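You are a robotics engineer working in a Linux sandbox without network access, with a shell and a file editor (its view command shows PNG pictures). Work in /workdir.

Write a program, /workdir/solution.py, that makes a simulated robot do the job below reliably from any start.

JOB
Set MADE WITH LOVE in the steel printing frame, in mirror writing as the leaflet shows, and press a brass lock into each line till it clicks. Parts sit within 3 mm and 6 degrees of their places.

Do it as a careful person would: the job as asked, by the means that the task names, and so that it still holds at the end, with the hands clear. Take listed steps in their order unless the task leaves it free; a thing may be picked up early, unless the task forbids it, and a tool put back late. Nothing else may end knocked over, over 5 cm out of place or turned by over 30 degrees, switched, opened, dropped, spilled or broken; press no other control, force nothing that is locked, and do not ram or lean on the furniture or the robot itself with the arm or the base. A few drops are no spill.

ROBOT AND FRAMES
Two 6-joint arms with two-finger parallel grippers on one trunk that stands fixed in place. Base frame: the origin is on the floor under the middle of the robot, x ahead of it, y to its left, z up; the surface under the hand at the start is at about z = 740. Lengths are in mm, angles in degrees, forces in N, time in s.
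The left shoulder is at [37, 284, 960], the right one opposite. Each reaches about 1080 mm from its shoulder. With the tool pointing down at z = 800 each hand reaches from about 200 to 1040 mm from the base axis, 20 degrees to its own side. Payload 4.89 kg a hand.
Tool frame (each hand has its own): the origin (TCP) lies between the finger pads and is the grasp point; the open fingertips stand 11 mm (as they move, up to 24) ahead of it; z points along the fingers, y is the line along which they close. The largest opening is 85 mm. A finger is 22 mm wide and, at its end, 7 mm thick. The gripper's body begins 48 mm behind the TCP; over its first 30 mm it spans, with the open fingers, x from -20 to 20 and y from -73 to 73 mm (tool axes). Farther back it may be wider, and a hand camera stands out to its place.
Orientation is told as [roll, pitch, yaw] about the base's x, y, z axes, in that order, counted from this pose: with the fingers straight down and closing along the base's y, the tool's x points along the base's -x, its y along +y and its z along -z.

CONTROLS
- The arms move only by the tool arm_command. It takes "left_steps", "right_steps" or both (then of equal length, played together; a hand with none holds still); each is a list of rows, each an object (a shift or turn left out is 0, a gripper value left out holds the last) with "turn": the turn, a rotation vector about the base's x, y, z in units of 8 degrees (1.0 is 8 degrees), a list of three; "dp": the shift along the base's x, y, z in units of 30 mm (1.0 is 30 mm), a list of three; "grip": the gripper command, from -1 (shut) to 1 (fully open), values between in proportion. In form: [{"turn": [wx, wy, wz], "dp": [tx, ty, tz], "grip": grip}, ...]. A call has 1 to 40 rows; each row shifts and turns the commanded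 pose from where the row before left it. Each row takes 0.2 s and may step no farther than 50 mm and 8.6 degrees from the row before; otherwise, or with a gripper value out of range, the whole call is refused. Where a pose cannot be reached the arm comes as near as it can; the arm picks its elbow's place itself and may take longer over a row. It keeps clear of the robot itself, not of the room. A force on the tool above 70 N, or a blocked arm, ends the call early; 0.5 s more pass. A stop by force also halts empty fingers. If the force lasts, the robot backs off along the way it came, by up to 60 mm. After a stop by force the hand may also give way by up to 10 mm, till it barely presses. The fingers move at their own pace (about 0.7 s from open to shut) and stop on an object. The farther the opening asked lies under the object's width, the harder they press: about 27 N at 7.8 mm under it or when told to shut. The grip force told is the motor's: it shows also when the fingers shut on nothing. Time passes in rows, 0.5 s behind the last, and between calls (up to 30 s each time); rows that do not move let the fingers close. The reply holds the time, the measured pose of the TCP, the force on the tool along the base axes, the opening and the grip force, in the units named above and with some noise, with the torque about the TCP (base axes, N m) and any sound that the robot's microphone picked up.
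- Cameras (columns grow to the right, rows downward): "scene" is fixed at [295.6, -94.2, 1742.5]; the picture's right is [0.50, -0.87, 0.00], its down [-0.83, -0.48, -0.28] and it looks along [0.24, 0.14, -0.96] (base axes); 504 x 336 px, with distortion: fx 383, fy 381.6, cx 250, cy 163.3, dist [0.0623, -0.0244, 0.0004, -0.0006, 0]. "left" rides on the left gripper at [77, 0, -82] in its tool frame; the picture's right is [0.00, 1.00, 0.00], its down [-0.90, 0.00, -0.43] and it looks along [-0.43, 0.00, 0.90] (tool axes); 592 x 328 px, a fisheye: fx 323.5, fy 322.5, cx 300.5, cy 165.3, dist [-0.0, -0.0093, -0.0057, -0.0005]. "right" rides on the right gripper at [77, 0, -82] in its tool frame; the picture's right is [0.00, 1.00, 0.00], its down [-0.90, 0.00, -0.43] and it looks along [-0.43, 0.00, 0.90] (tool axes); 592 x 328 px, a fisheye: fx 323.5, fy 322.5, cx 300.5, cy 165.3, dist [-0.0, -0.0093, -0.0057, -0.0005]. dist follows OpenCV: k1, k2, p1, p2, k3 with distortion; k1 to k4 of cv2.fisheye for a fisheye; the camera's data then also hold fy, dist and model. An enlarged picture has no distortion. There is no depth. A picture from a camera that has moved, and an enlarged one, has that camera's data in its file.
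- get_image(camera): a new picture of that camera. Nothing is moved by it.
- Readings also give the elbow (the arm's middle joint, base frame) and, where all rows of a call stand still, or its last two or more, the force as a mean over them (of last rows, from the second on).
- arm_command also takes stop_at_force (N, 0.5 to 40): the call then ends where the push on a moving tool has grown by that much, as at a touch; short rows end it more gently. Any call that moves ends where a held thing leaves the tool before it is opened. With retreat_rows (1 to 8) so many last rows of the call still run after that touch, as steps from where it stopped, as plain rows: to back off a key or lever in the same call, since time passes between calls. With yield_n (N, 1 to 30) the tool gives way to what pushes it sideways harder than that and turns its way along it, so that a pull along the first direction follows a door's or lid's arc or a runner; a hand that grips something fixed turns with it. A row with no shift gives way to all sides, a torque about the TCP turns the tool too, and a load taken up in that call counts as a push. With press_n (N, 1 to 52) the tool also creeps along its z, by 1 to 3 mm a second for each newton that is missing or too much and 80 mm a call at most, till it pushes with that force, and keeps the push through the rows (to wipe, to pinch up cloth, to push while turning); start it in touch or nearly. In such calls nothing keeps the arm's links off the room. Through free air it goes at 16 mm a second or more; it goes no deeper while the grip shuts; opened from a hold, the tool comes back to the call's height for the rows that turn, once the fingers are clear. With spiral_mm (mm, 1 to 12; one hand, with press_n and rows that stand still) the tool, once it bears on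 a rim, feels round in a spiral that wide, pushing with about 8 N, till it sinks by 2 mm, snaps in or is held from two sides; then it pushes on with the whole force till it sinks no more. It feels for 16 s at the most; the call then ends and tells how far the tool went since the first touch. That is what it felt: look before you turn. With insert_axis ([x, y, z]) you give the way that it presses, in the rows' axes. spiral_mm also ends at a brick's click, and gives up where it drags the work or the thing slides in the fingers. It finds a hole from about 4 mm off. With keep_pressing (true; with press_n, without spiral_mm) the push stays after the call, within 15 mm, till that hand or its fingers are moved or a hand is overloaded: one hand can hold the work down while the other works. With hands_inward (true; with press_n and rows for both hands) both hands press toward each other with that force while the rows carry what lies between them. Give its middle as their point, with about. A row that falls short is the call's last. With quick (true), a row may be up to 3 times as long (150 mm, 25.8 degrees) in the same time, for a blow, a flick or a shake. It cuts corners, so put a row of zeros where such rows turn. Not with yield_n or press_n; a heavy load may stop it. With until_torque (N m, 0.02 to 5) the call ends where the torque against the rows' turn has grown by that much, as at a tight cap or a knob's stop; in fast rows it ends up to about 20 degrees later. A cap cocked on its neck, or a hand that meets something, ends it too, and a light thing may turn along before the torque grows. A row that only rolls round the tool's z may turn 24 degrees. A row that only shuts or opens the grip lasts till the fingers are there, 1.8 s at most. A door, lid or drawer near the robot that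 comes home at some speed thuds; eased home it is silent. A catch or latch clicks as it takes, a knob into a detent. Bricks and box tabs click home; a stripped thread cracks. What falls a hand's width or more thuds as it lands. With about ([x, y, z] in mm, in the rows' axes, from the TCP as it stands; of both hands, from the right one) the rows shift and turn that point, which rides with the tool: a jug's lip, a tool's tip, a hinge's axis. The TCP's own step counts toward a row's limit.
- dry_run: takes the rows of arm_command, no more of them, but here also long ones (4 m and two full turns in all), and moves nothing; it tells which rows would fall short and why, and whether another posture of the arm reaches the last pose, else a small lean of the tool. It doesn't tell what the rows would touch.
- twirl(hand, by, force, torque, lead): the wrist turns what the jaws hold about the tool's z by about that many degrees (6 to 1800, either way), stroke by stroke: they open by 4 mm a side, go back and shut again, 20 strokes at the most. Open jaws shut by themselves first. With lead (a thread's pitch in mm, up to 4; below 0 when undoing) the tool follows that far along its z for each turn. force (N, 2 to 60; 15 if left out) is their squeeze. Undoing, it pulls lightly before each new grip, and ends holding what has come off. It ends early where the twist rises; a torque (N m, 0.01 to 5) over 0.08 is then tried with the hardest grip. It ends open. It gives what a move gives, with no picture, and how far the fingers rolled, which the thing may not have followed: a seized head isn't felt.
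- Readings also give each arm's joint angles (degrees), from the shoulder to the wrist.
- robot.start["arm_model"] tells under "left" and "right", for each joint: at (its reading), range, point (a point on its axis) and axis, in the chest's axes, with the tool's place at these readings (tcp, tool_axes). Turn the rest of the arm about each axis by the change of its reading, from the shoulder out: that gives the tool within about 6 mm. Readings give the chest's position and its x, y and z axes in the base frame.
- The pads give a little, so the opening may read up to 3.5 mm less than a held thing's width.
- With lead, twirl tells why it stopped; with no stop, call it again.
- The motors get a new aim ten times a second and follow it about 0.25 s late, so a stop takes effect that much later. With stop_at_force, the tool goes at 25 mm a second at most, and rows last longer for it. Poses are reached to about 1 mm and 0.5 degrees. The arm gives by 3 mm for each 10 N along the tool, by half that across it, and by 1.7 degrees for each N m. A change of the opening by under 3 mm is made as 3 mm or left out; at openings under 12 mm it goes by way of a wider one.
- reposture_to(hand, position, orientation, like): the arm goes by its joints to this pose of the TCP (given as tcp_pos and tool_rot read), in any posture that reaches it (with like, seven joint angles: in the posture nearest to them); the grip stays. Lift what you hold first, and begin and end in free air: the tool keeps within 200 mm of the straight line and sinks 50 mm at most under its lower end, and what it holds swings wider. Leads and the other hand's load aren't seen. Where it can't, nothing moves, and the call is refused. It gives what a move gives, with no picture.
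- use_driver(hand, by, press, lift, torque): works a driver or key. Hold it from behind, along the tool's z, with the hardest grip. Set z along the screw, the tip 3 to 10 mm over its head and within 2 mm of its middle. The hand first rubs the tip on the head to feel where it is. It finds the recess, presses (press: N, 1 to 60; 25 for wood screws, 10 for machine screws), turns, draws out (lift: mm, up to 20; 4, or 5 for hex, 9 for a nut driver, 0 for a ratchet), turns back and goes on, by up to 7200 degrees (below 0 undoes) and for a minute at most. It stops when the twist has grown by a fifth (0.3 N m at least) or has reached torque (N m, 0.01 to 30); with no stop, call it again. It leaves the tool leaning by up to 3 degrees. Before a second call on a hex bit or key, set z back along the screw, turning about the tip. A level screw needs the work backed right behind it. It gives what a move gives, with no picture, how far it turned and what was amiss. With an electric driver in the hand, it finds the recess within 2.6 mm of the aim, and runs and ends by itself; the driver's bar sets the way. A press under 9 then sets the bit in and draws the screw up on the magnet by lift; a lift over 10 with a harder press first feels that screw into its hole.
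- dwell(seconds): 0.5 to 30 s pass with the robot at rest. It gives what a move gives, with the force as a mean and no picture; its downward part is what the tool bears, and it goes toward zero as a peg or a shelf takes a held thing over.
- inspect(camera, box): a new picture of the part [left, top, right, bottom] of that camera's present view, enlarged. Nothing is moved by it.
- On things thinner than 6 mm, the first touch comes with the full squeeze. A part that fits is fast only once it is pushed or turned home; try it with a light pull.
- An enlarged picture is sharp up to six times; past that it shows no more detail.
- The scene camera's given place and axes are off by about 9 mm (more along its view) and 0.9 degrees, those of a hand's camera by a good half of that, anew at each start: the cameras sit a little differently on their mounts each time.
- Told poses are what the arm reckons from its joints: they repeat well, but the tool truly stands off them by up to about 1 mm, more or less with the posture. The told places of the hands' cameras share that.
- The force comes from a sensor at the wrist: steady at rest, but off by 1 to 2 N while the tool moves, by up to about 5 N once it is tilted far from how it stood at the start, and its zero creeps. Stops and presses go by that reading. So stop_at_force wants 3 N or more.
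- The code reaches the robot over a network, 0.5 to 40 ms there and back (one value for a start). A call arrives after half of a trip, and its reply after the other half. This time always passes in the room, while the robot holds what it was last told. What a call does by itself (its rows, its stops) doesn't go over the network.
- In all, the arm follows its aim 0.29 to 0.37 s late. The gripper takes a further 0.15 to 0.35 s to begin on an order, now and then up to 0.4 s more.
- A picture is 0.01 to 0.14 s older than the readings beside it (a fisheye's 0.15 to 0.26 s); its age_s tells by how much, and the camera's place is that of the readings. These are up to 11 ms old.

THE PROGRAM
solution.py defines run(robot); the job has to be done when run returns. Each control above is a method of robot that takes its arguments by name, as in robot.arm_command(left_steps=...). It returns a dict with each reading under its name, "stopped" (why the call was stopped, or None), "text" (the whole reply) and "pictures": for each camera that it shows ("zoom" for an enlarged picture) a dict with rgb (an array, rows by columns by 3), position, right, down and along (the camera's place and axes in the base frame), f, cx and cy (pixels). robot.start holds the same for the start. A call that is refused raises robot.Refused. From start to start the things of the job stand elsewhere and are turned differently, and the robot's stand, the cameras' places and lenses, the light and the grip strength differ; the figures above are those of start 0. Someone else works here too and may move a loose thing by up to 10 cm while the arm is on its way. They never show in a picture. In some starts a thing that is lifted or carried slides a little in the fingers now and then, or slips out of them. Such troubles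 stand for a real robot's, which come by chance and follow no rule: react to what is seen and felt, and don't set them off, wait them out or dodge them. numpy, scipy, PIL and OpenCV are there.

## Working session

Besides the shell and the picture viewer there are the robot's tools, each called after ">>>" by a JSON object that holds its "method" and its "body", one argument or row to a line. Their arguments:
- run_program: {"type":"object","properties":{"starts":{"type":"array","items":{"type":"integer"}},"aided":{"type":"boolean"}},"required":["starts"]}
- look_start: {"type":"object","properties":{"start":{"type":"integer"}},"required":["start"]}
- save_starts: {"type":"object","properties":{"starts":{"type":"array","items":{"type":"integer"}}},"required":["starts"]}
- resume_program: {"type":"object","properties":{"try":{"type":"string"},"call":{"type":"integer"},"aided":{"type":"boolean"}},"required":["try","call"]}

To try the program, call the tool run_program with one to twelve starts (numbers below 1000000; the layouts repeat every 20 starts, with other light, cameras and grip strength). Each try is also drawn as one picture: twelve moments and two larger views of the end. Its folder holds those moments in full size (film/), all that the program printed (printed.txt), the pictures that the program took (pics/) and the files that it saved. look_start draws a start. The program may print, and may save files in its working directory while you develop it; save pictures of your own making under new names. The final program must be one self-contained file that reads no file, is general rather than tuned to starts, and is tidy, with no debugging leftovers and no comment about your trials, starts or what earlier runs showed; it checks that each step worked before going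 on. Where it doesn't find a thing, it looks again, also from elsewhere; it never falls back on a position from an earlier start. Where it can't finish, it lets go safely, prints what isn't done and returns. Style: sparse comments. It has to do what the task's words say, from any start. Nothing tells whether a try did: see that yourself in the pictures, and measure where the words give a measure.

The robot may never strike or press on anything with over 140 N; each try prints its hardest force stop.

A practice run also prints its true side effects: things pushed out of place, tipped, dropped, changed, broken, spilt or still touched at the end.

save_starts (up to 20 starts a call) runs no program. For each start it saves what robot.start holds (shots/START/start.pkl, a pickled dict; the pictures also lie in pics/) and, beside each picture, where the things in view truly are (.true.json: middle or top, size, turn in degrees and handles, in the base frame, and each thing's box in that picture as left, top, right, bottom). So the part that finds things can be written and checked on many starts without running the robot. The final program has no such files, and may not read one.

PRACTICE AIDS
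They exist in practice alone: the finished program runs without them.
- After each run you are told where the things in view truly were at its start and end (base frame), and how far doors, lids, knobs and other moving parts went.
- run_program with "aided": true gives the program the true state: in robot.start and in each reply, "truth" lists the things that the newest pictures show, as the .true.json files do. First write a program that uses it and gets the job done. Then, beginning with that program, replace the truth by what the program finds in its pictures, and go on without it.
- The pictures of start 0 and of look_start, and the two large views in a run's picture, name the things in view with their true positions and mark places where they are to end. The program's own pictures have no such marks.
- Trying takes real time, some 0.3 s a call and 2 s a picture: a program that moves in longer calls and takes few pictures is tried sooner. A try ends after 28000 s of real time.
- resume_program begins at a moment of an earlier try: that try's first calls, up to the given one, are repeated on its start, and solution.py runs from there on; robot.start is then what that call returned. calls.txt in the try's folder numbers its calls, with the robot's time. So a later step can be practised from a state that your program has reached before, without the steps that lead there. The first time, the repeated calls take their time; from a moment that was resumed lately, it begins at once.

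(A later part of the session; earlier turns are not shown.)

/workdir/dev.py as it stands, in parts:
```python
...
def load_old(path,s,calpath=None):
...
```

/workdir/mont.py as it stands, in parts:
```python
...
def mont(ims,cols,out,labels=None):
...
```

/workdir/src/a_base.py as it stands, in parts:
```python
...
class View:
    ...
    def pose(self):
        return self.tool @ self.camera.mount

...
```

```bash
cd /workdir && cat src/b_parts.py && cat dev.py && cat devlib.py && cat exp.py && cat lay.py mont.py t5.py
```

```text
# ---------------------------------------------------------------- part shapes

def mirrored(half, axis=0):
    other = [(-x, y) if axis == 0 else (x, -y) for x, y in half[::-1]]
    return half + [p for p in other if p not in half]


def oval(a, b):
    return [(a * np.cos(t), b * np.sin(t)) for t in np.radians(np.arange(0, 360, 22.5))]


H = 10.5
# Width of each block and the outline of its mirrored letter, anticlockwise, then any hole.
GLYPHS = {
    "M": (26, [mirrored([(0, -6.3), (7.6, 3), (7.6, -H), (11.6, -H), (11.6, H), (8.8, H), (0, -0.3)])]),
    "A": (22, [mirrored([(4.4, -5.7), (6.6, -H), (9, -H), (10, -9.4), (1.5, H)]), [(0, 4), (2.6, -1.8), (-2.6, -1.8)]]),
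    "D": (20, [mirrored([(8.3, H), (1, H), (-3.5, 9.3), (-7, 5.4), (-8.3, 0)], 1),
               mirrored([(-4.2, 0), (-3.4, 3.2), (-1.3, 5.6), (1.5, 6.5), (4.3, 6.5)], 1)]),
    "E": (18, [mirrored([(7.5, H), (-7.5, H), (-7.5, 6.5), (3.5, 6.5), (3.5, 2), (-5.3, 2)], 1)]),
    "W": (30, [mirrored([(0, 0.3), (4.2, -H), (8, -H), (14.2, 9.6), (13, H), (10.2, H), (6.3, -2.9), (1.3, 8)])]),
    "I": (12, [mirrored([(2, -H), (2, H)])]),
    "T": (20, [mirrored([(2, -H), (2, 6.5), (8.7, 6.5), (8.7, H)])]),
    "H": (24, [mirrored([(6.4, -2), (6.4, -H), (10.4, -H), (10.4, H), (6.4, H), (6.4, 2)])]),
    "L": (17, [[(7.1, -H), (7.1, H), (3.1, H), (3.1, -6.5), (-7.1, -6.5), (-7.1, -H)]]),
    "O": (26, [oval(12, 10.7), oval(7.8, 6.6)[::-1]]),
    "V": (24, [mirrored([(1.3, -H), (11, 9.2), (9.9, H), (7.4, H), (0, -4)])]),
    "F": (18, [[(7.5, -H), (7.5, H), (-7.5, H), (-7.5, 6.5), (3.5, 6.5), (3.5, 2), (-5.3, 2), (-5.3, -2), (3.5, -2),
                (3.5, -H)]]),
    "N": (24, [[(10.4, -H), (10.4, H), (7.6, H), (-6.4, -4.2), (-6.4, H), (-10.4, H), (-10.4, -H), (-7.6, -H),
                (6.4, 4.2), (6.4, -H)]]),
}
LOCK, RELIEF = "lock", 3.0
CORNERS = np.array(list(itertools.product((-1, 1), repeat=3)), float)
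BODY, INK = 1, 2


class Shape:
    """A box with a raised letter, and points along its edges with the faces that meet there."""

    def __init__(self, name):
        self.name = name
        width, outlines = GLYPHS.get(name, (16, []))
        self.half = np.array([width / 2, 12, 9.5 if name == LOCK else 10])
        self.corners = CORNERS * self.half
        self.outlines = [np.c_[o, np.full(len(o), self.half[2])] for o in outlines]
        self.extremes = np.vstack([self.corners] + [o + Z * RELIEF for o in self.outlines])
        self.alike = [np.eye(3)]
        if name in ("I", "H", "O", "N", LOCK):
            self.alike += [turn(180 * axis) for axis in ((Z, X, Y) if name == LOCK else (Z,))]
        edges = []
        for along, a, b in ((X, Y, Z), (Y, Z, X), (Z, X, Y)):
            for i, j, t in itertools.product((-1, 1), (-1, 1), np.linspace(-0.84, 0.84, 8)):
                edges.append(((i * a + j * b + t * along) * self.half, along, i * a, j * b, [BODY] * 3))
        for outline in self.outlines:
            for start, end in zip(outline, np.roll(outline, -1, 0)):
                count, along = int(np.linalg.norm(end - start) / 2.6 + 0.3), unit(end - start)
                for t in (np.arange(count) + 0.5) / max(count, 1):
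                    for rise, face in ((RELIEF, Z), (0, -Z)):
                        edges.append((start + t * (end - start) + Z * rise, along, np.cross(along, Z), face, [INK] * 3))
        self.points, self.along, self.face1, self.face2, material = map(np.array, zip(*edges))
        self.material = material[:, 0]

    def draw(self, project, from_above, size):
        image = np.zeros((size, size), np.uint8)

        def pixels(points):
            return np.round(np.clip(project(points), -2000, 2000) * 16).astype(np.int32)

        def body():
            cv2.fillConvexPoly(image, cv2.convexHull(pixels(self.corners)), BODY, shift=4)

        if from_above:
            body()
        if self.outlines:
            low, high = ([pixels(o + Z * rise) for o in self.outlines] for rise in (0, RELIEF))
            cv2.fillPoly(image, high, INK, shift=4)
            for a, b in zip(low, high):
                for wall in np.stack([a, np.roll(a, 1, 0), np.roll(b, 1, 0), b], 1):
                    cv2.fillConvexPoly(image, wall, INK, shift=4)
        if not from_above:
            body()
        return image

    def between(self, R1, R2):
        return min(np.linalg.norm(rotvec(R1 @ same @ R2.T)) for same in self.alike)


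SHAPES = {name: Shape(name) for name in [*GLYPHS, LOCK]}


# ---------------------------------------------------------------- fitting parts to pictures

def ramp(value, low, high):
    return np.clip((value - low) / (high - low), 0, 1)


def materials(colour):
    """How much each pixel looks like any part at all, like ink, and like brass."""
    a, b = colour[..., 0], colour[..., 1]
    ink = ramp(a - 0.7 * b, 0.09, 0.19) * ramp(a, 0.03, 0.1)
    return np.maximum(ink, ramp(0.55 * a + 0.83 * b, 0.09, 0.2)), ink, ramp(b - 1.5 * a, 0.12, 0.3)


def facing(direction):
    """Axes whose z is this direction."""
    z = unit(direction)
    x = unit(np.cross(Y if abs(z[1]) < 0.9 else X, z))
    return np.array([x, np.cross(z, x), z]).T


RADII = np.arange(1.5, 22, 1.5)
RING = RADII[:, None, None] * np.stack([f(np.linspace(0, 2 * np.pi, 64, endpoint=False)) for f in (np.cos, np.sin)], -1)


def ring_spectrum(layers, centre, scale):
    rings = np.array([sample(cv2.GaussianBlur(layer.astype(np.float32), (0, 0), 0.8 * scale), centre + RING * scale)
                      * weight for layer, weight in zip(layers, (1, 1.3))]) * np.sqrt(RADII)[:, None]
    return np.fft.rfft(rings.reshape(-1, 64)).astype(np.complex64), (rings ** 2).sum()


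def centroid(weights):
    m = cv2.moments(weights.astype(np.float32))
    return np.array([m["m10"], m["m01"]]) / max(m["m00"], 1e-6)


@lru_cache(None)
def templates(name):
    """The part's look from all sides, in a form that is matched at every roll at once."""
    shape, count, entries = SHAPES[name], 300, []
    for k in range(count):
        z, t = 1 - (2 * k + 1) / count, k * np.pi * (3 - np.sqrt(5))
        R = facing(np.array([np.sqrt(1 - z * z) * np.cos(t), np.sqrt(1 - z * z) * np.sin(t), z]))
        image = shape.draw(lambda p: (p @ R)[:, :2] * 2 + 48, z < 0, 96)
        middle = centroid(image > 0)
        entries.append((*ring_spectrum([image > 0, image == INK], middle, 2), R.T, (middle - 48) / 2))
    return [np.array(column) for column in zip(*entries)]


class Patch:
    """The piece of a view around a point, seen head-on at a fixed scale."""
    SIZE, SCALE = 180, 3.0

    def __init__(self, view, point, hidden=()):
        self.view, self.eye = view, view.pose.p
        self.range = np.linalg.norm(point - self.eye)
        self.pose = Pose(self.eye, facing(point - self.eye))
        self.middle = (self.SIZE - 1) / 2
        fine = (np.arange(2 * self.SIZE) - 0.5) / 2
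        points = self.at(np.stack(np.meshgrid(fine, fine), -1))
        rgb = cv2.resize(sample(view.rgb, view.project(points)).astype(np.float32), None, fx=0.5, fy=0.5,
                         interpolation=cv2.INTER_AREA)
        self.rgb = rgb
        self.log = np.log(rgb + 8)
        self.solid, self.ink, self.brass = materials(chroma(rgb, view.camera.cast, 0.6))
        valid = view.shows(points[::2, ::2]).astype(np.uint8)
        for corners in [*view.tool(finger_corners(view.opening)), *hidden]:
            local = self.pose.local(corners)
            if local[:, 2].min() > 5:
                cv2.fillConvexPoly(valid, cv2.convexHull(self.project(corners).astype(np.int32)), 0)
        self.valid = valid.astype(np.float32)
        self.layers = np.dstack([self.solid, self.ink, self.valid])

    def at(self, uv):
        flat = (uv - self.middle) / self.SCALE
        return self.pose(np.concatenate([flat, np.full_like(flat[..., :1], self.range)], -1))

    def project(self, points):
        v = self.pose.local(points)
        return v[..., :2] / v[..., 2:] * self.range * self.SCALE + self.middle

    def render(self, shape, pose):
        return shape.draw(lambda p: self.project(pose(p)), pose.local(self.eye)[2] > shape.half[2], self.SIZE)

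    def blob(self):
        """The outline, filled in, of the thing nearest to the middle."""
        mask = cv2.morphologyEx((self.solid * self.valid > 0.5).astype(np.uint8), cv2.MORPH_CLOSE, np.ones((5, 5)))
        filled = np.zeros_like(mask)
        cv2.drawContours(filled, cv2.findContours(mask, cv2.RETR_EXTERNAL, cv2.CHAIN_APPROX_NONE)[0], -1, 1, -1)
        filled = cv2.morphologyEx(filled, cv2.MORPH_OPEN, np.ones((7, 7)))
        count, labels, stats, _ = cv2.connectedComponentsWithStats(filled)
        grid = np.stack(np.meshgrid(*[np.arange(self.SIZE)] * 2), -1)
        near = np.linalg.norm(grid - self.middle, axis=2) < 14 * self.SCALE
        votes = np.bincount(labels[near], minlength=count)
        if count < 2 or votes[1:].max() < 25 * self.SCALE ** 2:
            return None
        whole, centre = labels == 1 + votes[1:].argmax(), np.full(2, self.middle)
        for _ in range(8):
            blob = whole & (np.linalg.norm(grid - centre, axis=2) < 21.5 * self.SCALE)
            centre = centroid(blob)
        return blob if blob.any() else None

    def guesses(self, names, count):
        """Likely parts and poses, by their templates."""
        blob = self.blob()
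        if blob is None:
            return []
        centre = centroid(blob)
        spectrum, _ = ring_spectrum([blob, blob * self.ink], centre, self.SCALE)
        found = []
        for name in names:
            spectra, energy, axes, middles = templates(name)
            cost = energy[:, None] - 2 * np.fft.irfft(np.einsum("krf,rf->kf", spectra.conj(), spectrum))
            chosen = []
            for index in np.argsort(cost, axis=None)[:60]:
                k, roll = divmod(index, 64)
                R = self.pose.R @ turn(Z * roll * 360 / 64)
                if all(np.trace(R @ axes[k] @ same @ other.T) < 2.7 for other in chosen for same in SHAPES[name].alike):
                    chosen.append(R @ axes[k])
                    found.append((cost[k, roll], name, Pose(self.at(centre) - R[:, :2] @ middles[k], chosen[-1])))
                if len(chosen) >= max(2, count // len(names)):
                    break
        return [Fit(name, pose) for _, name, pose in sorted(found, key=lambda f: f[0])[:count]]

    def edges(self, shape, pose, reach):
        """Visible edge points, the way across each edge, how far off it is seen, and how clearly."""
        eye = pose.local(self.eye)
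        sight = eye - shape.points
        front1, front2 = ((unit(sight) * face).sum(1) for face in (shape.face1, shape.face2))
        crease = (np.minimum(front1, front2) > 0.12) & (shape.material == BODY)
        keep = crease | (front1 * front2 < 0)
        across = unit(np.cross(shape.along, sight))
        across *= np.sign((across * (shape.face1 + shape.face2)).sum(1))[:, None]
        points, across = pose(shape.points[keep]), across[keep] @ pose.R.T
        material, crease = shape.material[keep], crease[keep]
        uv = self.project(points[:, None] + np.array([-0.6, 0.6])[:, None] * across[:, None])
        uv = np.clip(np.round(uv), 0, self.SIZE - 1).astype(int)
        inside, outside = self.render(shape, pose)[uv[..., 1], uv[..., 0]].T
        keep = (inside == material) & np.where(crease, outside == BODY, outside < material)
        points, across, material, crease = points[keep], across[keep], material[keep], crease[keep]
        if not len(points):
            return points, across, np.zeros(0), np.zeros(0)
        step = 1 / 3
        steps = np.arange(-round(reach / step) - 3, round(reach / step) + 4) * step
        uv = self.project(points[:, None] + steps[:, None] * across[:, None])
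        layers, log = sample(self.layers, uv), sample(self.log, uv)
        member = np.where((material == INK)[:, None], layers[..., 1], layers[..., 0])
        drop = (member[:, :-6] + member[:, 1:-5] - member[:, 5:-1] - member[:, 6:]) / 2
        change = log[:, 4:-2] - log[:, 2:-4]
        change = np.abs(change.mean(2)) + 2 * change.std(2)
        strength = np.where(crease[:, None], 0.6, 0.35 + 0.65 * drop) * change / (change + 0.12)
        offsets = steps[3:-3]
        best = (strength * (1 - 0.4 * (offsets / reach) ** 2)).argmax(1)
        rows = np.arange(len(best))
        left, peak, right = (change[rows, np.clip(best + k, 0, len(offsets) - 1)] for k in (-1, 0, 1))
        fine = np.clip((left - right) / np.minimum(2 * (left - 2 * peak + right), -1e-6), -0.5, 0.5)
        seen = layers[rows, best + 3, 2] > 0.99
        return points[seen], across[seen], (offsets[best] + fine * step)[seen], np.maximum(strength[rows, best], 0)[seen]

    def mismatch(self, shape, pose):
        """Area in square mm where the picture's materials differ from the part's."""
        image = self.render(shape, pose)
        solid = (image > 0).astype(np.uint8)
        near = cv2.dilate(solid, np.ones((17, 17)))
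        glare = self.rgb.min(2) > 200
        wrong = np.abs(solid - self.solid) * np.where(solid, ~glare, 0.6) + 1.5 * np.abs((image == INK) - self.ink)
        return (wrong * near * self.valid).sum() / self.SCALE ** 2


class Fit:
    """A part's name and pose, and how badly they explain the pictures."""

    def __init__(self, name, pose):
        self.name, self.shape, self.pose, self.cost, self.support = name, SHAPES[name], pose, np.inf, 0

    def refine(self, patches, reaches, pull=None):
        """Moves the pose onto the edges in the pictures; pull gives further equations."""
        for reach in reaches:
            points, across, offset, strength = map(np.concatenate, zip(
                *[patch.edges(self.shape, self.pose, reach) for patch in patches]))
            rows = np.c_[across, np.cross(points - self.pose.p, across) * np.pi / 180]
            more, wanted = pull(self) if pull else (np.zeros((0, 6)), np.zeros(0))
            step = np.zeros(6)
            for _ in range(3):
                weighted = rows.T * strength / (1 + ((offset - rows @ step) / (0.4 * reach)) ** 2)
                step = np.linalg.solve(weighted @ rows + more.T @ more + np.diag([0.03] * 3 + [0.004] * 3),
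                                       weighted @ offset + more.T @ wanted)
            self.pose = Pose(self.pose.p + step[:3], turn(step[3:]) @ self.pose.R)
        near = np.exp(-((offset - rows @ step) / 0.5) ** 2)
        self.support = (near * ramp(strength, 0.05, 0.35)).sum() / max(len(near), 30)
        self.cost = np.mean([patch.mismatch(self.shape, self.pose) for patch in patches]) + 100 * (1 - self.support)
        return self

    @property
    def bottom(self):
        return self.pose(self.shape.extremes)[:, 2].min()

    def differs(self, other):
        return self.name != other.name or self.shape.between(self.pose.R, other.pose.R) > 25


def resting(fit):
    """Draws a part down or up toward the heights at which things lie."""
    gap = np.clip(fit.bottom, TABLE, FRAME_TOP) - fit.bottom
    weight = 0.5 if gap else 0.02
    return np.r_[Z, 0, 0, 0][None] * weight, np.array([gap * weight])


def recognise(patches, known=()):
    """The fits that explain these patches of one part, best first."""
    blobs = [(patch, blob) for patch in patches for blob in [patch.blob()] if blob is not None]
    if not blobs:
        return []
    brass = np.mean([patch.brass[blob].mean() for patch, blob in blobs]) > 0.25
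    names = [LOCK] if brass else list(GLYPHS)
    fits = [Fit(f.name, f.pose) for f in known if f.name in names]
    for patch in patches[-1:] if fits else patches:
        fits += patch.guesses(names, 6 if brass else 16)
    fits = sorted((f.refine(patches, (3, 2.4, 1.7), resting) for f in fits), key=lambda f: f.cost)[:10]
    distinct = []
    for fit in sorted((f.refine(patches, (2, 1.4, 1, 1), resting) for f in fits), key=lambda f: f.cost):
        if all(fit.differs(other) for other in distinct):
            distinct.append(fit)
    return distinct
import glob,pickle,sys,cv2,numpy as np
from mont import mont
np.set_printoptions(precision=2,suppress=True,linewidth=170)
for f in sorted(glob.glob('/workdir/src/[a-y]*.py')): exec(compile(open(f).read(),f,'exec'))
def load_old(path,s,calpath=None):
    L=pickle.load(open(path,'rb')); st=pickle.load(open(f'shots/{s}/start.pkl','rb'))
    cams={h:Camera(st,h) for h in HANDS}
    def mk(L):
        V=[]
        for p in L:
            if 'rgb' not in p: continue
            v=View(p,cams[p['hand']],Pose(p['tcp'],p['Rt']),p['width']); v.name=p['name']; v.hand=p['hand']; v.truth=p.get('truth'); V.append(v)
        return V
    V=mk(L); C=mk(pickle.load(open(calpath,'rb'))) if calpath else V
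    fr={}
    for h in HANDS:
        o=[v for v in V if v.hand==h and v.name[:4]=='over'] or [View(st['pictures'][h],cams[h],tool_pose(st,h),85)]
        cams[h].balance(o)
        S=[(v,sight_frame(v)) for v in C if v.hand==h and v.name[:3]=='cal']
        fr[h],rms=calibrate(cams[h],[(v,*r) for v,r in S if r])
        print(s,h,sum(r is not None for v,r in S),len(S),fr[h].p,heading(fr[h].R[:,0]).round(2),rms.round(2),(cams[h].told.inverse()@cams[h].mount).p,[ (lambda r:r and r[0].p.round())(sight_frame(v)) for v in o])
    return V,cams,fr
def overlay(patch,fit,k=1):
    im=cv2.resize(np.clip(patch.rgb*min(3,200/np.percentile(patch.rgb,97)),0,255).astype(np.uint8)[...,::-1],None,fx=k,fy=k,interpolation=cv2.INTER_CUBIC)
    im[cv2.resize(patch.valid,None,fx=k,fy=k)<.5]//=2
    if fit:
        P,_,o,st=patch.edges(fit.shape,fit.pose,1)
        for (u,v),s_ in zip((patch.project(P)+.5)*k-.5,st): cv2.circle(im,(int(round(u)),int(round(v))),0 if k<2 else 1,(0,255,0) if s_>.2 else (255,255,0),-1)
    return im
def maskim(p): return (np.dstack([p.brass,p.solid*.6,p.ink])*255).astype(np.uint8)
def tname(t): return LOCK if 'brass' in t['name'] else t['name'][7].upper()
def judge(f,t):
    c=f.pose(Z*(0 if f.name==LOCK else 1.5)); tilt=angle(f.pose.R[:,2],Z)
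    dy=wrap(heading(f.pose.R[:,0])-t['yaw'])
    if len(f.shape.alike)>1: dy=wrap(2*dy)/2
    if f.name==LOCK: tilt=min(tilt,180-tilt)
    return c-t['centre'],tilt-t['tilt'],dy
import numpy as np, pickle
from scipy.spatial.transform import Rotation as Ro
R0=np.diag([-1.,1,-1])
def rot(rpy): return Ro.from_euler('xyz',rpy,degrees=True).as_matrix()@R0
def Rz(a): return Ro.from_euler('z',a,degrees=True).as_matrix()
def Ry(a): return Ro.from_euler('y',a,degrees=True).as_matrix()
CAM=np.array([76.3,0,-81.7])
class D:
    def __init__(s,robot): s.robot=robot; s.r=robot.start; s.log=[]
    def pose(s,h): return np.array(s.r[h+'_tcp_pos']),rot(s.r[h+'_tool_rot'])
    def brief(s,h):
        r=s.r
        return f"t{r['clock']} {r[h+'_tcp_pos']} {r[h+'_tool_rot']} F{r[h+'_force']} T{r[h+'_torque']} w{r[h+'_width']} g{r[h+'_grip_force']} "+str([l for l in r['text'].split('\n') if not l.startswith(('left','right','chest','clock'))])
    def move(s,h,p,R,grip=None,step=40,settle=1,**kw):
        p0,Ra=s.pose(h)
        dp=np.array(p)-p0; w=Ro.from_matrix(R@Ra.T).as_rotvec(degrees=True)
        n=int(max(np.linalg.norm(dp)/step,np.linalg.norm(w)/8))+1
        rows=[dict(dp=list(dp/n/30),turn=list(w/n/8)) for i in range(n)]+[{} for i in range(settle)]
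        if grip is not None: rows[0]['grip']=grip
        s.r=s.robot.arm_command(**{h+'_steps':rows},**kw)
        print('move',np.round(p,1),s.brief(h))
    def rel(s,h,dp,n=1,settle=0,grip=None,**kw):
        rows=[dict(dp=list(np.array(dp)/n/30)) for i in range(n)]+[{} for i in range(settle)]
        if grip is not None: rows[0]['grip']=grip
        s.r=s.robot.arm_command(**{h+'_steps':rows},**kw)
        print('rel',np.round(dp,1),kw,s.brief(h))
    def grip(s,h,w):
        s.r=s.robot.arm_command(**{h+'_steps':[dict(grip=max(-1,w/42.5-1))]})
        print('grip',w,s.brief(h))
    def pic(s,h,name,box=None):
        r=s.robot.get_image(camera=h) if box is None else s.robot.inspect(camera=h,box=[int(round(b)) for b in box])
        p=list(r['pictures'].values())[0]
        p=dict(p,hand=h,name=name,tcp=s.pose(h)[0],Rt=s.pose(h)[1],width=s.r[h+'_width'],joints=s.r[h+'_joint angles'])
        s.log.append(p); return p
    def shot(s,h,name,X,rad):
        p,R=s.pose(h); c=p+R@CAM
        A=R@np.array([[0,1,0],[-.9025,0,-.4306],[-.4306,0,.9025]]).T
        v=A.T@(np.array(X)-c); d=np.linalg.norm(v); th=np.arccos(v[2]/d)
        uv=np.array([300.5,165.3])+323*th*v[:2]/max(np.hypot(*v[:2]),1e-9)
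        r=323*np.arctan(rad/d)
        return s.pic(h,name,[max(0,uv[0]-r),max(0,uv[1]-r),min(592,uv[0]+r),min(328,uv[1]+r)])
    def aim(s,h,X,dist,yaw,pitch=0,**kw):
        R=Rz(yaw)@Ry(pitch)@R0
        al=R@np.array([-.4306,0,.9025])
        s.move(h,np.array(X)-al*dist-R@CAM,R,**kw)
    def save(s,name='log.pkl'): pickle.dump(s.log,open(name,'wb'))
def both(d,tg):
    rows={}
    n=1
    for h,(p,R) in tg.items():
        p0,Ra=d.pose(h);dp=np.array(p)-p0; w=Ro.from_matrix(R@Ra.T).as_rotvec(degrees=True)
        rows[h]=(dp,w);n=max(n,int(max(np.linalg.norm(dp)/48,np.linalg.norm(w)/8.4))+1)
    d.r=d.robot.arm_command(**{h+'_steps':[dict(dp=list(dp/n/30),turn=list(w/n/8))]*n+[{}] for h,(dp,w) in rows.items()})
    for h in tg: print(h,np.round(tg[h][0]),d.brief(h))
def station(c,X,yaw=0):
    v=Rz(-yaw)@(np.array(X)-c); pitch=25.5-np.degrees(np.arctan2(v[0],-v[2]))
    R=Rz(yaw)@Ry(pitch)@R0
    return np.array(c)-R@CAM,R
def run(robot):
    d=D(robot)
    T={}
    def note(r):
        for t in r.get('truth',[]): T[(t['name'],tuple(t['centre']))]=t
    note(robot.start)
    _pic=d.robot.get_image
    for k,(cl,cr) in enumerate([((660,200,1140),(660,-160,1140)),((500,340,1120),(500,-260,1120))]):
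        both(d,{'left':station(cl,(670,cl[1],750)),'right':station(cr,(670,cr[1],750))})
        for h in('left','right'):
            d.pic(h,f'over {k}'); note(d.r)
    F=np.array([t for t in T.values() if 'frame' in t['name']][0]['centre'],float);F[2]=755
    fy=[t for t in T.values() if 'frame' in t['name']][0]['yaw']
    parts=[t for t in T.values() if 'frame' not in t['name']]
    side=lambda t:'left' if t['centre'][1]>F[1] else 'right'
    for h,o,park in (('left','right',[450,-400,1000]),('right','left',[450,500,1000])):
        mine=[t for t in parts if side(t)==h]
        mid=np.mean([t['centre'] for t in mine],0)
        both(d,{o:(park,R0),h:station(np.array([mid[0]-60,mid[1],1080]),mid+[40,0,0])})
        for t in mine: d.shot(h,'far '+t['name'],t['centre'],45)['truth']=t
        for yaw,pitch,dist in [(0,25,320),(-70,0,230),(0,35,210),(70,0,230)]:
            d.aim(h,F,dist,yaw,pitch)
            d.shot(h,f'cal {yaw} {pitch} {dist}',F,90)
        for t in [t for t in mine if t['tilt'] or t['foot_top_z'][0]<745]+[t for t in mine if not t['tilt']][:2]:
            for yaw,pitch in((0,-5),(0,35)):
                d.aim(h,t['centre'],200,yaw,pitch)
                d.shot(h,'near '+t['name'],t['centre'],40)['truth']=t
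        d.move(h,[*d.pose(h)[0][:2],950],R0)
    d.log.append(dict(name='truth',all=list(T.values())))
    d.save()
import json,glob,sys
def things(s):
    out={}
    for c in ['scene','left','right']:
        for t in json.load(open(f'shots/{s}/pics/000_{c}.true.json'))['things']:
            k=(t['name'],tuple(t.get('centre',t.get('top',[0]))))
            out.setdefault(k,t)
    return list(out.values())
if __name__=='__main__':
  for s in range(20):
    print('---',s)
    for t in things(s):
        extra={k:v for k,v in t.items() if k not in('name','centre','size','yaw','tilt','foot_top_z','box')}
        print(' ',t['name'].replace('letter ','').replace(' block','').replace('steel printing ','').replace('brass ',''),*[int(v) for v in t['centre']],'y%d'%t['yaw'],('T%d'%t['tilt'] if t['tilt'] else ''),extra or '',end=';')
    print()
import sys,cv2,numpy as np
def mont(ims,cols,out,labels=None):
    h=max(i.shape[0] for i in ims);w=max(i.shape[1] for i in ims)
    rows=(len(ims)+cols-1)//cols
    M=np.zeros((rows*h,cols*w,3),np.uint8)
    for k,i in enumerate(ims):
        i=i.copy()
        if i.ndim==2: i=np.dstack([i]*3)
        if labels: cv2.putText(i,str(labels[k]),(3,14),0,0.45,(0,255,255),1)
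        M[k//cols*h:k//cols*h+i.shape[0],k%cols*w:k%cols*w+i.shape[1]]=i
    cv2.imwrite(out,M)
if __name__=='__main__':
    out,cols=sys.argv[1],int(sys.argv[2])
    mont([cv2.imread(f) for f in sys.argv[3:]],cols,out,[f.split('/')[-1] for f in sys.argv[3:]])
from dev import *
import time
t0=time.time();[templates(n) for n in SHAPES];print(time.time()-t0)
ims=[];lb=[]
for s in (0,7):
    V,cams,fr=load_old(f'runs/006_start{s}/log.pkl',s)
    for v in V:
        t=v.truth
        if not t: continue
        t0=time.time();p=Patch(v,np.array(t['centre'])+[2,-2,0]);F=recognise([p])
        if not F: print('none',v.name);continue
        f=F[0];e,dt,dy=judge(f,t)
        print(len(ims)//2,v.name[:4],tname(t),t['tilt'],'->',f.name,'%.0f s%.2f'%(f.cost,f.support),e.round(1),'%.0f %.0f'%(dt,dy),[(g.name,round(g.cost)) for g in F[1:3]],'%.1fs'%(time.time()-t0),'' if f.name==tname(t) else 'XXX')
        ims+=[overlay(p,f),maskim(p)];lb+=[len(ims)//2-1,'']
mont(ims[:64],8,'view/a.png',lb)
```

```bash
cd /workdir && python lay.py; cat shots/0/pics/000_scene.true.json | head -c 1500; python - <<'E'
import pickle
st=pickle.load(open('shots/0/start.pkl','rb'))
print(st.keys()); print(st['arm_model']); print(st['text'])
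E
```

```text
--- 0
  frame 541 57 747 y-102  ;  m 444 -88 758 y59 T29 ;  a 748 338 752 y81 T90 ;  d 612 438 760 y-25  ;  e 488 424 760 y83  ;  w 533 182 757 y-139 T18 ;  i 717 -121 760 y-174  ;  t 596 231 760 y-14  ;  h 501 327 760 y-1  ;  l 719 -28 755 y3 T26 ;  o 713 210 760 y-165  ;  v 666 -261 760 y60  ;  e 573 -173 760 y-136  ;  lock 658 368 757 y130  ;  lock 505 -48 757 y-86  ;  lock 645 -218 757 y91  ;
--- 1
  frame 610 -69 747 y111  ;  m 599 -343 760 y-34  ;  a 597 170 760 y70  ;  d 549 247 760 y-151  ;  e 685 57 760 y118  ;  w 682 173 760 y154  ;  i 503 -222 760 y-107  ;  t 686 284 760 y-91  ;  h 769 168 760 y105  ;  l 556 -211 760 y154  ;  o 608 290 760 y6  ;  v 545 -435 760 y79  ;  e 609 -213 760 y-46  ;  lock 730 240 757 y-114  ;  lock 802 -249 752 y95 T90 ;  lock 635 -276 757 y172  ;
--- 2
  frame 690 140 747 y0  ;  m 514 -173 760 y-59  ;  a 602 350 760 y-152  ;  d 764 392 760 y-16  ;  e 520 316 760 y176  ;  w 731 449 760 y84  ;  i 544 -2 760 y51  ;  t 624 253 760 y119  ;  h 703 340 760 y86  ;  l 624 -30 760 y71  ;  o 688 300 760 y89  ;  v 501 -37 760 y13  ;  e 544 -102 760 y-24  ;  lock 508 367 757 y-52  ;  lock 638 23 753 y156 T27 ;  lock 699 -182 757 y27  ;
--- 3
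  frame 561 81 747 y-109  ;  m 680 -190 760 y-42  ;  a 520 434 760 y-139  ;  d 768 287 760 y168  ;  e 667 289 760 y11  ;  w 785 399 758 y-48 T26 ;  i 736 -206 760 y-177  ;  t 722 274 760 y80  ;  h 611 223 760 y-163  ;  l 598 -19 748 y-151 T90 ;  o 725 173 755 y-32 T25 ;  v 566 -212 760 y-59  ;  e 534 -17 752 y3 T90 ;  lock 584 303 757 y-159  ;  lock 639 -289 757 y20  ;  lock 655 -233 757 y-165  ;
--- 4
  frame 597 63 747 y-90  ;  m 639 -128 760 y17  ;  a 653 206 760 y-168  ;  d 556 245 760 y-67  ;  e 614 329 760 y-82  ;  w 506 373 760 y105  ;  i 533 -167 760 y178  ;  t 485 172 752 y162  ;  h 686 288 760 y-45  ;  l 669 -21 748 y-8 T90 ;  o 694 381 760 y-124  ;  v 479 -249 760 y-172  ;  e 454 -21 752 y-145  ;  lock 431 304 752 y69 T90 ;  lock 634 -173 757 y87  ;  lock 610 -219 757 y165  ;
--- 5
  frame 613 22 747 y-56  ;  m 525 -196 760 y20  ;  a 676 331 760 y-67  ;  d 521 225 760 y-104  ;  e 717 287 760 y170  ;  w 566 251 760 y117  ;  i 686 -112 760 y133  ;  t 609 238 760 y-82  ;  h 438 188 757 y65 T28 ;  l 623 -226 760 y-39  ;  o 575 388 760 y-85  ;  v 426 -133 752 y66 T90 ;  e 619 -308 760 y80  ;  lock 513 336 757 y-127  ;  lock 685 -160 757 y-167  ;  lock 487 -301 757 y112  ;
--- 6
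  frame 594 -9 747 y-91  ;  m 623 -120 757 y121 T24 ;  a 652 275 760 y-41  ;  d 700 300 760 y-156  ;  e 616 143 760 y135  ;  w 503 302 760 y-94  ;  i 470 -294 760 y58  ;  t 658 102 760 y-109  ;  h 500 149 760 y89  ;  l 705 -131 760 y-174  ;  o 705 147 760 y119  ;  v 515 -351 760 y176  ;  e 498 -130 760 y-94  ;  lock 426 172 748 y-155 T90 ;  lock 675 -315 757 y24  ;  lock 704 -263 757 y1  ;
--- 7
  frame 510 65 747 y-18  ;  m 690 -84 760 y-8  ;  a 546 265 760 y-79  ;  d 590 299 760 y-110  ;  e 648 325 760 y119  ;  w 722 347 760 y-140  ;  i 458 -63 760 y-89  ;  t 556 203 760 y148  ;  h 752 264 755 y179 T64 ;  l 688 -164 760 y147  ;  o 719 173 755 y32 T25 ;  v 471 -164 760 y141  ;  e 625 -257 760 y123  ;  lock 698 285 757 y161  ;  lock 608 -147 757 y111  ;  lock 452 -271 757 y18  ;
--- 8
  frame 607 126 747 y-87  ;  m 482 5 760 y-174  ;  a 508 220 752 y-82  ;  d 483 489 760 y-112  ;  e 564 227 756 y148 T20 ;  w 483 368 760 y-27  ;  i 592 -222 760 y55  ;  t 669 390 760 y-58  ;  h 736 414 758 y53 T29 ;  l 679 25 755 y26 T24 ;  o 598 393 760 y178  ;  v 678 -161 760 y166  ;  e 581 -104 760 y-118  ;  lock 533 356 757 y-14  ;  lock 522 -85 757 y77  ;  lock 689 -83 757 y-70  ;
--- 9
  frame 530 115 747 y-107  ;  m 632 -186 760 y159  ;  a 732 339 760 y94  ;  d 637 238 752 y-170 T90 ;  e 469 363 760 y-35  ;  w 704 390 760 y47  ;  i 609 -11 760 y122  ;  t 618 318 760 y160  ;  h 498 283 760 y70  ;  l 456 -55 760 y-131  ;  o 571 257 760 y63  ;  v 590 -124 760 y-175  ;  e 523 -72 760 y38  ;  lock 555 358 757 y-144  ;  lock 438 -211 753 y-61 T27 ;  lock 681 -123 757 y-60  ;
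--- 10
  frame 630 125 747 y-90  ;  m 786 -100 758 y-31 T28 ;  a 556 381 760 y-41  ;  d 650 383 760 y-65  ;  e 551 216 749 y-98 T90 ;  w 792 365 756 y-10 T23 ;  i 673 -26 760 y-59  ;  t 661 255 760 y-91  ;  h 557 440 760 y6  ;  l 668 -121 760 y161  ;  o 600 223 755 y-152 T24 ;  v 715 -195 760 y-122  ;  e 775 7 760 y-171  ;  lock 482 391 748 y111 T90 ;  lock 710 -131 757 y-90  ;  lock 509 -153 757 y32  ;
--- 11
  frame 532 124 747 y-59  ;  m 474 -152 760 y178  ;  a 653 311 760 y-42  ;  d 684 489 760 y59  ;  e 703 351 760 y124  ;  w 463 315 760 y99  ;  i 428 -56 752 y-92 T90 ;  t 485 476 760 y103  ;  h 640 469 760 y27  ;  l 670 -149 760 y118  ;  o 516 319 760 y95  ;  v 483 -232 760 y67  ;  e 684 -190 760 y-16  ;  lock 687 266 757 y119  ;  lock 511 -39 757 y-157  ;  lock 721 -178 757 y-25  ;
--- 12
  frame 652 106 747 y-88  ;  m 754 -64 760 y85  ;  a 569 306 760 y-115  ;  d 721 440 760 y108  ;  e 722 267 760 y179  ;  w 514 281 760 y60  ;  i 581 -153 760 y-134  ;  t 706 486 760 y106  ;  h 705 310 760 y-6  ;  l 473 -88 748 y-165 T90 ;  o 620 402 760 y-99  ;  v 591 1 760 y81  ;  e 619 -102 760 y-157  ;  lock 578 248 757 y7  ;  lock 541 -220 757 y55  ;  lock 509 -156 757 y130  ;
--- 13
  frame 672 127 747 y-147  ;  m 636 -233 760 y-79  ;  a 660 340 760 y-77  ;  d 794 481 755 y-88 T26 ;  e 547 334 760 y-79  ;  w 606 324 760 y33  ;  i 788 -153 760 y-159  ;  t 513 372 760 y9  ;  h 724 391 760 y-75  ;  l 523 -146 760 y-96  ;  o 662 487 760 y-33  ;  v 524 -193 760 y-174  ;  e 707 -88 760 y103  ;  lock 749 319 757 y-14  ;  lock 568 -83 757 y-105  ;  lock 613 -30 757 y-53  ;
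--- 14
  frame 637 79 747 y90  ;  m 563 -14 752 y163 T90 ;  a 437 279 755 y170 T28 ;  d 515 191 760 y35  ;  e 569 339 760 y-21  ;  w 626 197 760 y180  ;  i 484 -127 760 y107  ;  t 643 364 760 y150  ;  h 743 401 756 y-153 T33 ;  l 469 -195 760 y71  ;  o 610 249 760 y-4  ;  v 702 -230 760 y159  ;  e 695 -182 760 y-136  ;  lock 720 239 757 y153  ;  lock 583 -194 757 y-95  ;  lock 607 -102 757 y-173  ;
--- 15
  frame 574 31 747 y-13  ;  m 556 -338 760 y-129  ;  a 736 210 757 y-131 T23 ;  d 751 315 750 y170 T90 ;  e 522 319 760 y-176  ;  w 706 138 756 y115 T18 ;  i 677 -181 760 y-10  ;  t 559 253 760 y169  ;  h 601 268 760 y-117  ;  l 454 -225 760 y59  ;  o 424 244 753 y168 T90 ;  v 541 -107 760 y9  ;  e 501 -322 760 y151  ;  lock 664 380 757 y154  ;  lock 720 -101 757 y-34  ;  lock 713 -273 757 y39  ;
--- 16
  frame 643 111 747 y-90  ;  m 674 -119 760 y-15  ;  a 750 314 760 y-40  ;  d 766 228 760 y175  ;  e 751 394 760 y-88  ;  w 545 302 760 y-28  ;  i 507 -152 760 y-93  ;  t 533 243 760 y-47  ;  h 686 471 760 y-11  ;  l 519 -38 760 y53  ;  o 623 304 760 y34  ;  v 752 -108 760 y-164  ;  e 695 -216 760 y-52  ;  lock 484 382 752 y-103 T90 ;  lock 562 -56 757 y-164  ;  lock 623 7 757 y1  ;
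--- 17
  frame 511 60 747 y-2  ;  m 503 -276 760 y21  ;  a 647 177 756 y154 T31 ;  d 610 260 760 y-63  ;  e 680 245 760 y103  ;  w 724 270 760 y121  ;  i 453 -240 760 y-116  ;  t 598 437 760 y40  ;  h 602 320 760 y30  ;  l 712 -61 760 y-124  ;  o 489 179 757 y58 T20 ;  v 628 -29 756 y88 T28 ;  e 482 -202 760 y66  ;  lock 555 228 757 y2  ;  lock 713 -131 757 y44  ;  lock 727 -185 757 y-52  ;
--- 18
  frame 640 99 747 y-88  ;  m 693 -43 760 y111  ;  a 653 465 760 y-79  ;  d 743 280 760 y149  ;  e 508 320 760 y-87  ;  w 540 373 760 y-167  ;  i 618 -87 760 y46  ;  t 762 359 760 y-83  ;  h 747 467 760 y40  ;  l 520 3 760 y149  ;  o 634 228 757 y-45 T21 ;  v 762 -162 760 y-169  ;  e 739 -2 760 y-21  ;  lock 578 309 757 y-10  ;  lock 558 -107 757 y-63  ;  lock 711 -185 757 y159  ;
--- 19
  frame 616 -21 747 y-42  ;  m 494 -129 756 y-95 T27 ;  a 706 299 760 y152  ;  d 741 240 756 y-136 T22 ;  e 457 136 760 y51  ;  w 526 331 760 y-10  ;  i 614 -228 760 y130  ;  t 712 171 760 y-136  ;  h 623 283 760 y-132  ;  l 564 -237 760 y118  ;  o 639 152 760 y108  ;  v 454 -214 760 y54  ;  e 667 -166 760 y77  ;  lock 497 105 757 y-101  ;  lock 530 -282 757 y-69  ;  lock 625 -154 757 y-108  ;
{"time_s": 0.0, "things": [{"name": "steel printing frame", "centre": [541.0, 57.0, 747.0], "size": [140.0, 136.0, 15.0], "yaw": -102.0, "tilt": 0, "foot_top_z": [740.0, 755.0], "box": [206, 132, 277, 201]}, {"name": "letter m block", "centre": [444.0, -88.0, 758.0], "size": [26.0, 24.0, 23.0], "yaw": 59.0, "tilt": 29, "foot_top_z": [739.0, 777.0], "box": [264, 216, 278, 231]}, {"name": "letter a block", "centre": [748.0, 338.0, 752.0], "size": [22.0, 24.0, 23.0], "yaw": 81.0, "tilt": 90, "foot_top_z": [740.0, 764.0]}, {"name": "letter d block", "centre": [612.0, 438.0, 760.0], "size": [20.0, 24.0, 23.0],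 "yaw": -25.0, "tilt": 0, "foot_top_z": [748.0, 771.0], "box": [134, 74, 144, 84]}, {"name": "letter e block", "centre": [488.0, 424.0, 760.0], "size": [18.0, 24.0, 23.0], "yaw": 83.0, "tilt": 0, "foot_top_z": [748.0, 771.0], "box": [110, 109, 123, 122]}, {"name": "letter w block", "centre": [533.0, 182.0, 757.0], "size": [30.0, 24.0, 23.0], "yaw": -139.0, "tilt": 18, "foot_top_z": [740.0, 773.0], "box": [195, 138, 207, 151]}, {"name": "letter i block", "centre": [717.0, -121.0, 760.0], "size": [12.0, 24.0, 23.0], "yaw": -174.0, "tilt": 0, "foot_top_z": [748.0, 771.0], "box": [326, 138, 338, 148]}, {"name": "letter t block", "centre": [596.0, 231.0, 760.0], "size": [20.0, 24.0, 23.0], "yaw": -14.0, "tilt": 0, "foot_top_z": [748.0, 771.0], "box": [192, 111, 204, 123]}, {"name": "letter h block", "centre": [501.0, 327.0, 760.0], "size": [24.0, 24.0, 23.0], "yaw": -1.0, "tilt": dict_keys(['stopped', 'text', 'clock', 'left_tcp_pos', 'left_tool_rot', 'left_force', 'left_torque', 'left_width', 'left_grip_force', 'left_joint angles', 'left_elbow', 'right_tcp_pos', 'right_tool_rot', 'right_force', 'right_torque', 'right_width', 'right_grip_force', 'right_joint angles', 'right_elbow', 'chest position', 'chest axes', 'pictures', 'arm_model'])
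{'left': {'at': [9.46, 8.61, 0.0, 101.19, 109.8, 89.99, 9.5], 'range': [[-170.0, 170.0], [-95.0, 112.0], [0.0, 0.0], [2.0, 164.0], [-66.0, 273.0], [-170.0, 170.0], [-175.0, 175.0]], 'point': [[60.0, 420.0, 0.0], [37.3, 283.9, 0.0], [37.3, 283.9, 0.0], [121.6, 402.6, 420.2], [485.4, 342.0, 287.4], [464.6, 216.7, 287.4], [563.2, 200.3, 187.4]], 'axis': [[0.0, 0.0, -1.0], [0.1644, 0.9864, 0.0], [0.0, 0.0, 0.0], [0.1644, 0.9864, 0.0], [-0.1644, -0.9864, 0.0], [0.9864, -0.1644, 0.0], [0.0, 0.0001, 1.0]], 'slides': [False, False, False, False, False, False, False], 'tcp': [563.2, 200.3, 45.4], 'tool_axes': [[-1.0, -0.0007, 0.0], [-0.0007, 1.0, -0.0001], [0.0, -0.0001, -1.0]]}, 'right': {'at': [-1.78, 14.42, 0.0, 82.63, 97.04, 90.01, -1.81], 'range': [[-170.0, 170.0], [-95.0, 112.0], [0.0, 0.0], [2.0, 164.0], [-66.0, 273.0], [-170.0, 170.0], [-175.0, 175.0]], 'point': [[60.0, -420.0, 0.0], [64.3, -282.1, 0.0], [64.3, -282.1, 0.0], [166.0, -416.3, 411.6], [554.9, -428.4, 363.5], [558.8, -301.4, 363.5], [658.7, -304.6, 263.4]], 'axis': [[0.0, 0.0, 1.0], [0.0311, 0.9995, 0.0], [0.0, 0.0, 0.0], [0.0311, 0.9995, 0.0], [-0.0311, -0.9995, 0.0], [-0.9995, 0.0311, 0.0002], [-0.0002, -0.0001, -1.0]], 'slides': [False, False, False, False, False, False, False], 'tcp': [658.7, -304.6, 121.4], 'tool_axes': [[-1.0, -0.0005, 0.0002], [-0.0005, 1.0, -0.0001], [-0.0002, -0.0001, -1.0]]}}
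clock: 0.0
left_tcp_pos: [563.0, 200.5, 1005.4]
left_tool_rot: [0.0, 0.0, 0.1]
left_force: [0.0, 0.0, 0.0]
left_torque: [0.0, 0.0, 0.0]
left_width: 85.1
left_grip_force: 0.0
left_joint angles: [9.5, 8.6, 0.0, 101.2, 109.8, 90.0, 9.5]
left_elbow: [121.0, 402.9, 1380.1]
right_tcp_pos: [658.9, -304.1, 1081.3]
right_tool_rot: [0.0, 0.0, 0.1]
right_force: [0.0, 0.0, 0.0]
right_torque: [0.0, 0.0, 0.0]
right_width: 85.1
right_grip_force: 0.0
right_joint angles: [-1.8, 14.4, 0.0, 82.6, 97.0, 90.0, -1.8]
right_elbow: [166.1, -416.2, 1371.9]
chest position: [0.0, 0.1, 960.0]
chest axes: [[1.0, 0.0004, 0.0], [-0.0004, 1.0, 0.0], [0.0, 0.0, 1.0]]
```

View /workdir/start0/pics/000_scene.png

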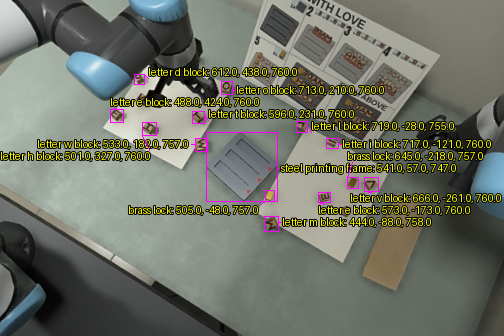

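```bash
cd /workdir && python - <<'E'
from dev import *
ims=[];lb=[]
for s in (0,7):
    V,cams,fr=load_old(f'runs/006_start{s}/log.pkl',s)
    for v in V:
        if v.name[:4]=='over': ims.append(v.rgb[...,::-1].copy()); lb.append(f'{s} {v.hand} {v.pose.p.round()}')
mont(ims,2,'view/a.png',lb)
E
ls runs/006_start0 runs/006_start0/pics | head -30; head -5 runs/006_start0/calls.txt
```

```text
0 left 4 4 [530.02   4.27 754.32] -101.37 0.15 [-1.51  2.74 13.51] [None, None]
0 right 4 4 [529.84   3.49 755.1 ] -101.67 0.11 [0.67 0.29 4.92] [array([528.,   2., 755.]), array([529.,  -0., 755.])]
7 left 4 4 [562.05  48.1  755.01] -18.5 0.11 [-1.54  2.91  6.59] [array([559.,  49., 755.]), None]
7 right 3 4 [562.03  47.97 754.51] -18.01 0.1 [0.63 2.19 1.95] [None, array([563.,  44., 755.])]
runs/006_start0:
calls.txt
film
film.png
log.pkl
pics
printed.txt
solution.py

runs/006_start0/pics:
000_left.json
000_left.png
000_right.json
000_right.png
000_scene.json
000_scene.png
002_left.json
002_left.png
003_right.json
003_right.png
005_left.json
005_left.png
006_right.json
006_right.png
009_zoom.json
009_zoom.png
010_zoom.json
010_zoom.png
011_zoom.json
011_zoom.png
1 1.7 s arm_command
2 1.7 s get_image
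3 1.7 s get_image
4 3.4 s arm_command
5 3.5 s get_image
```

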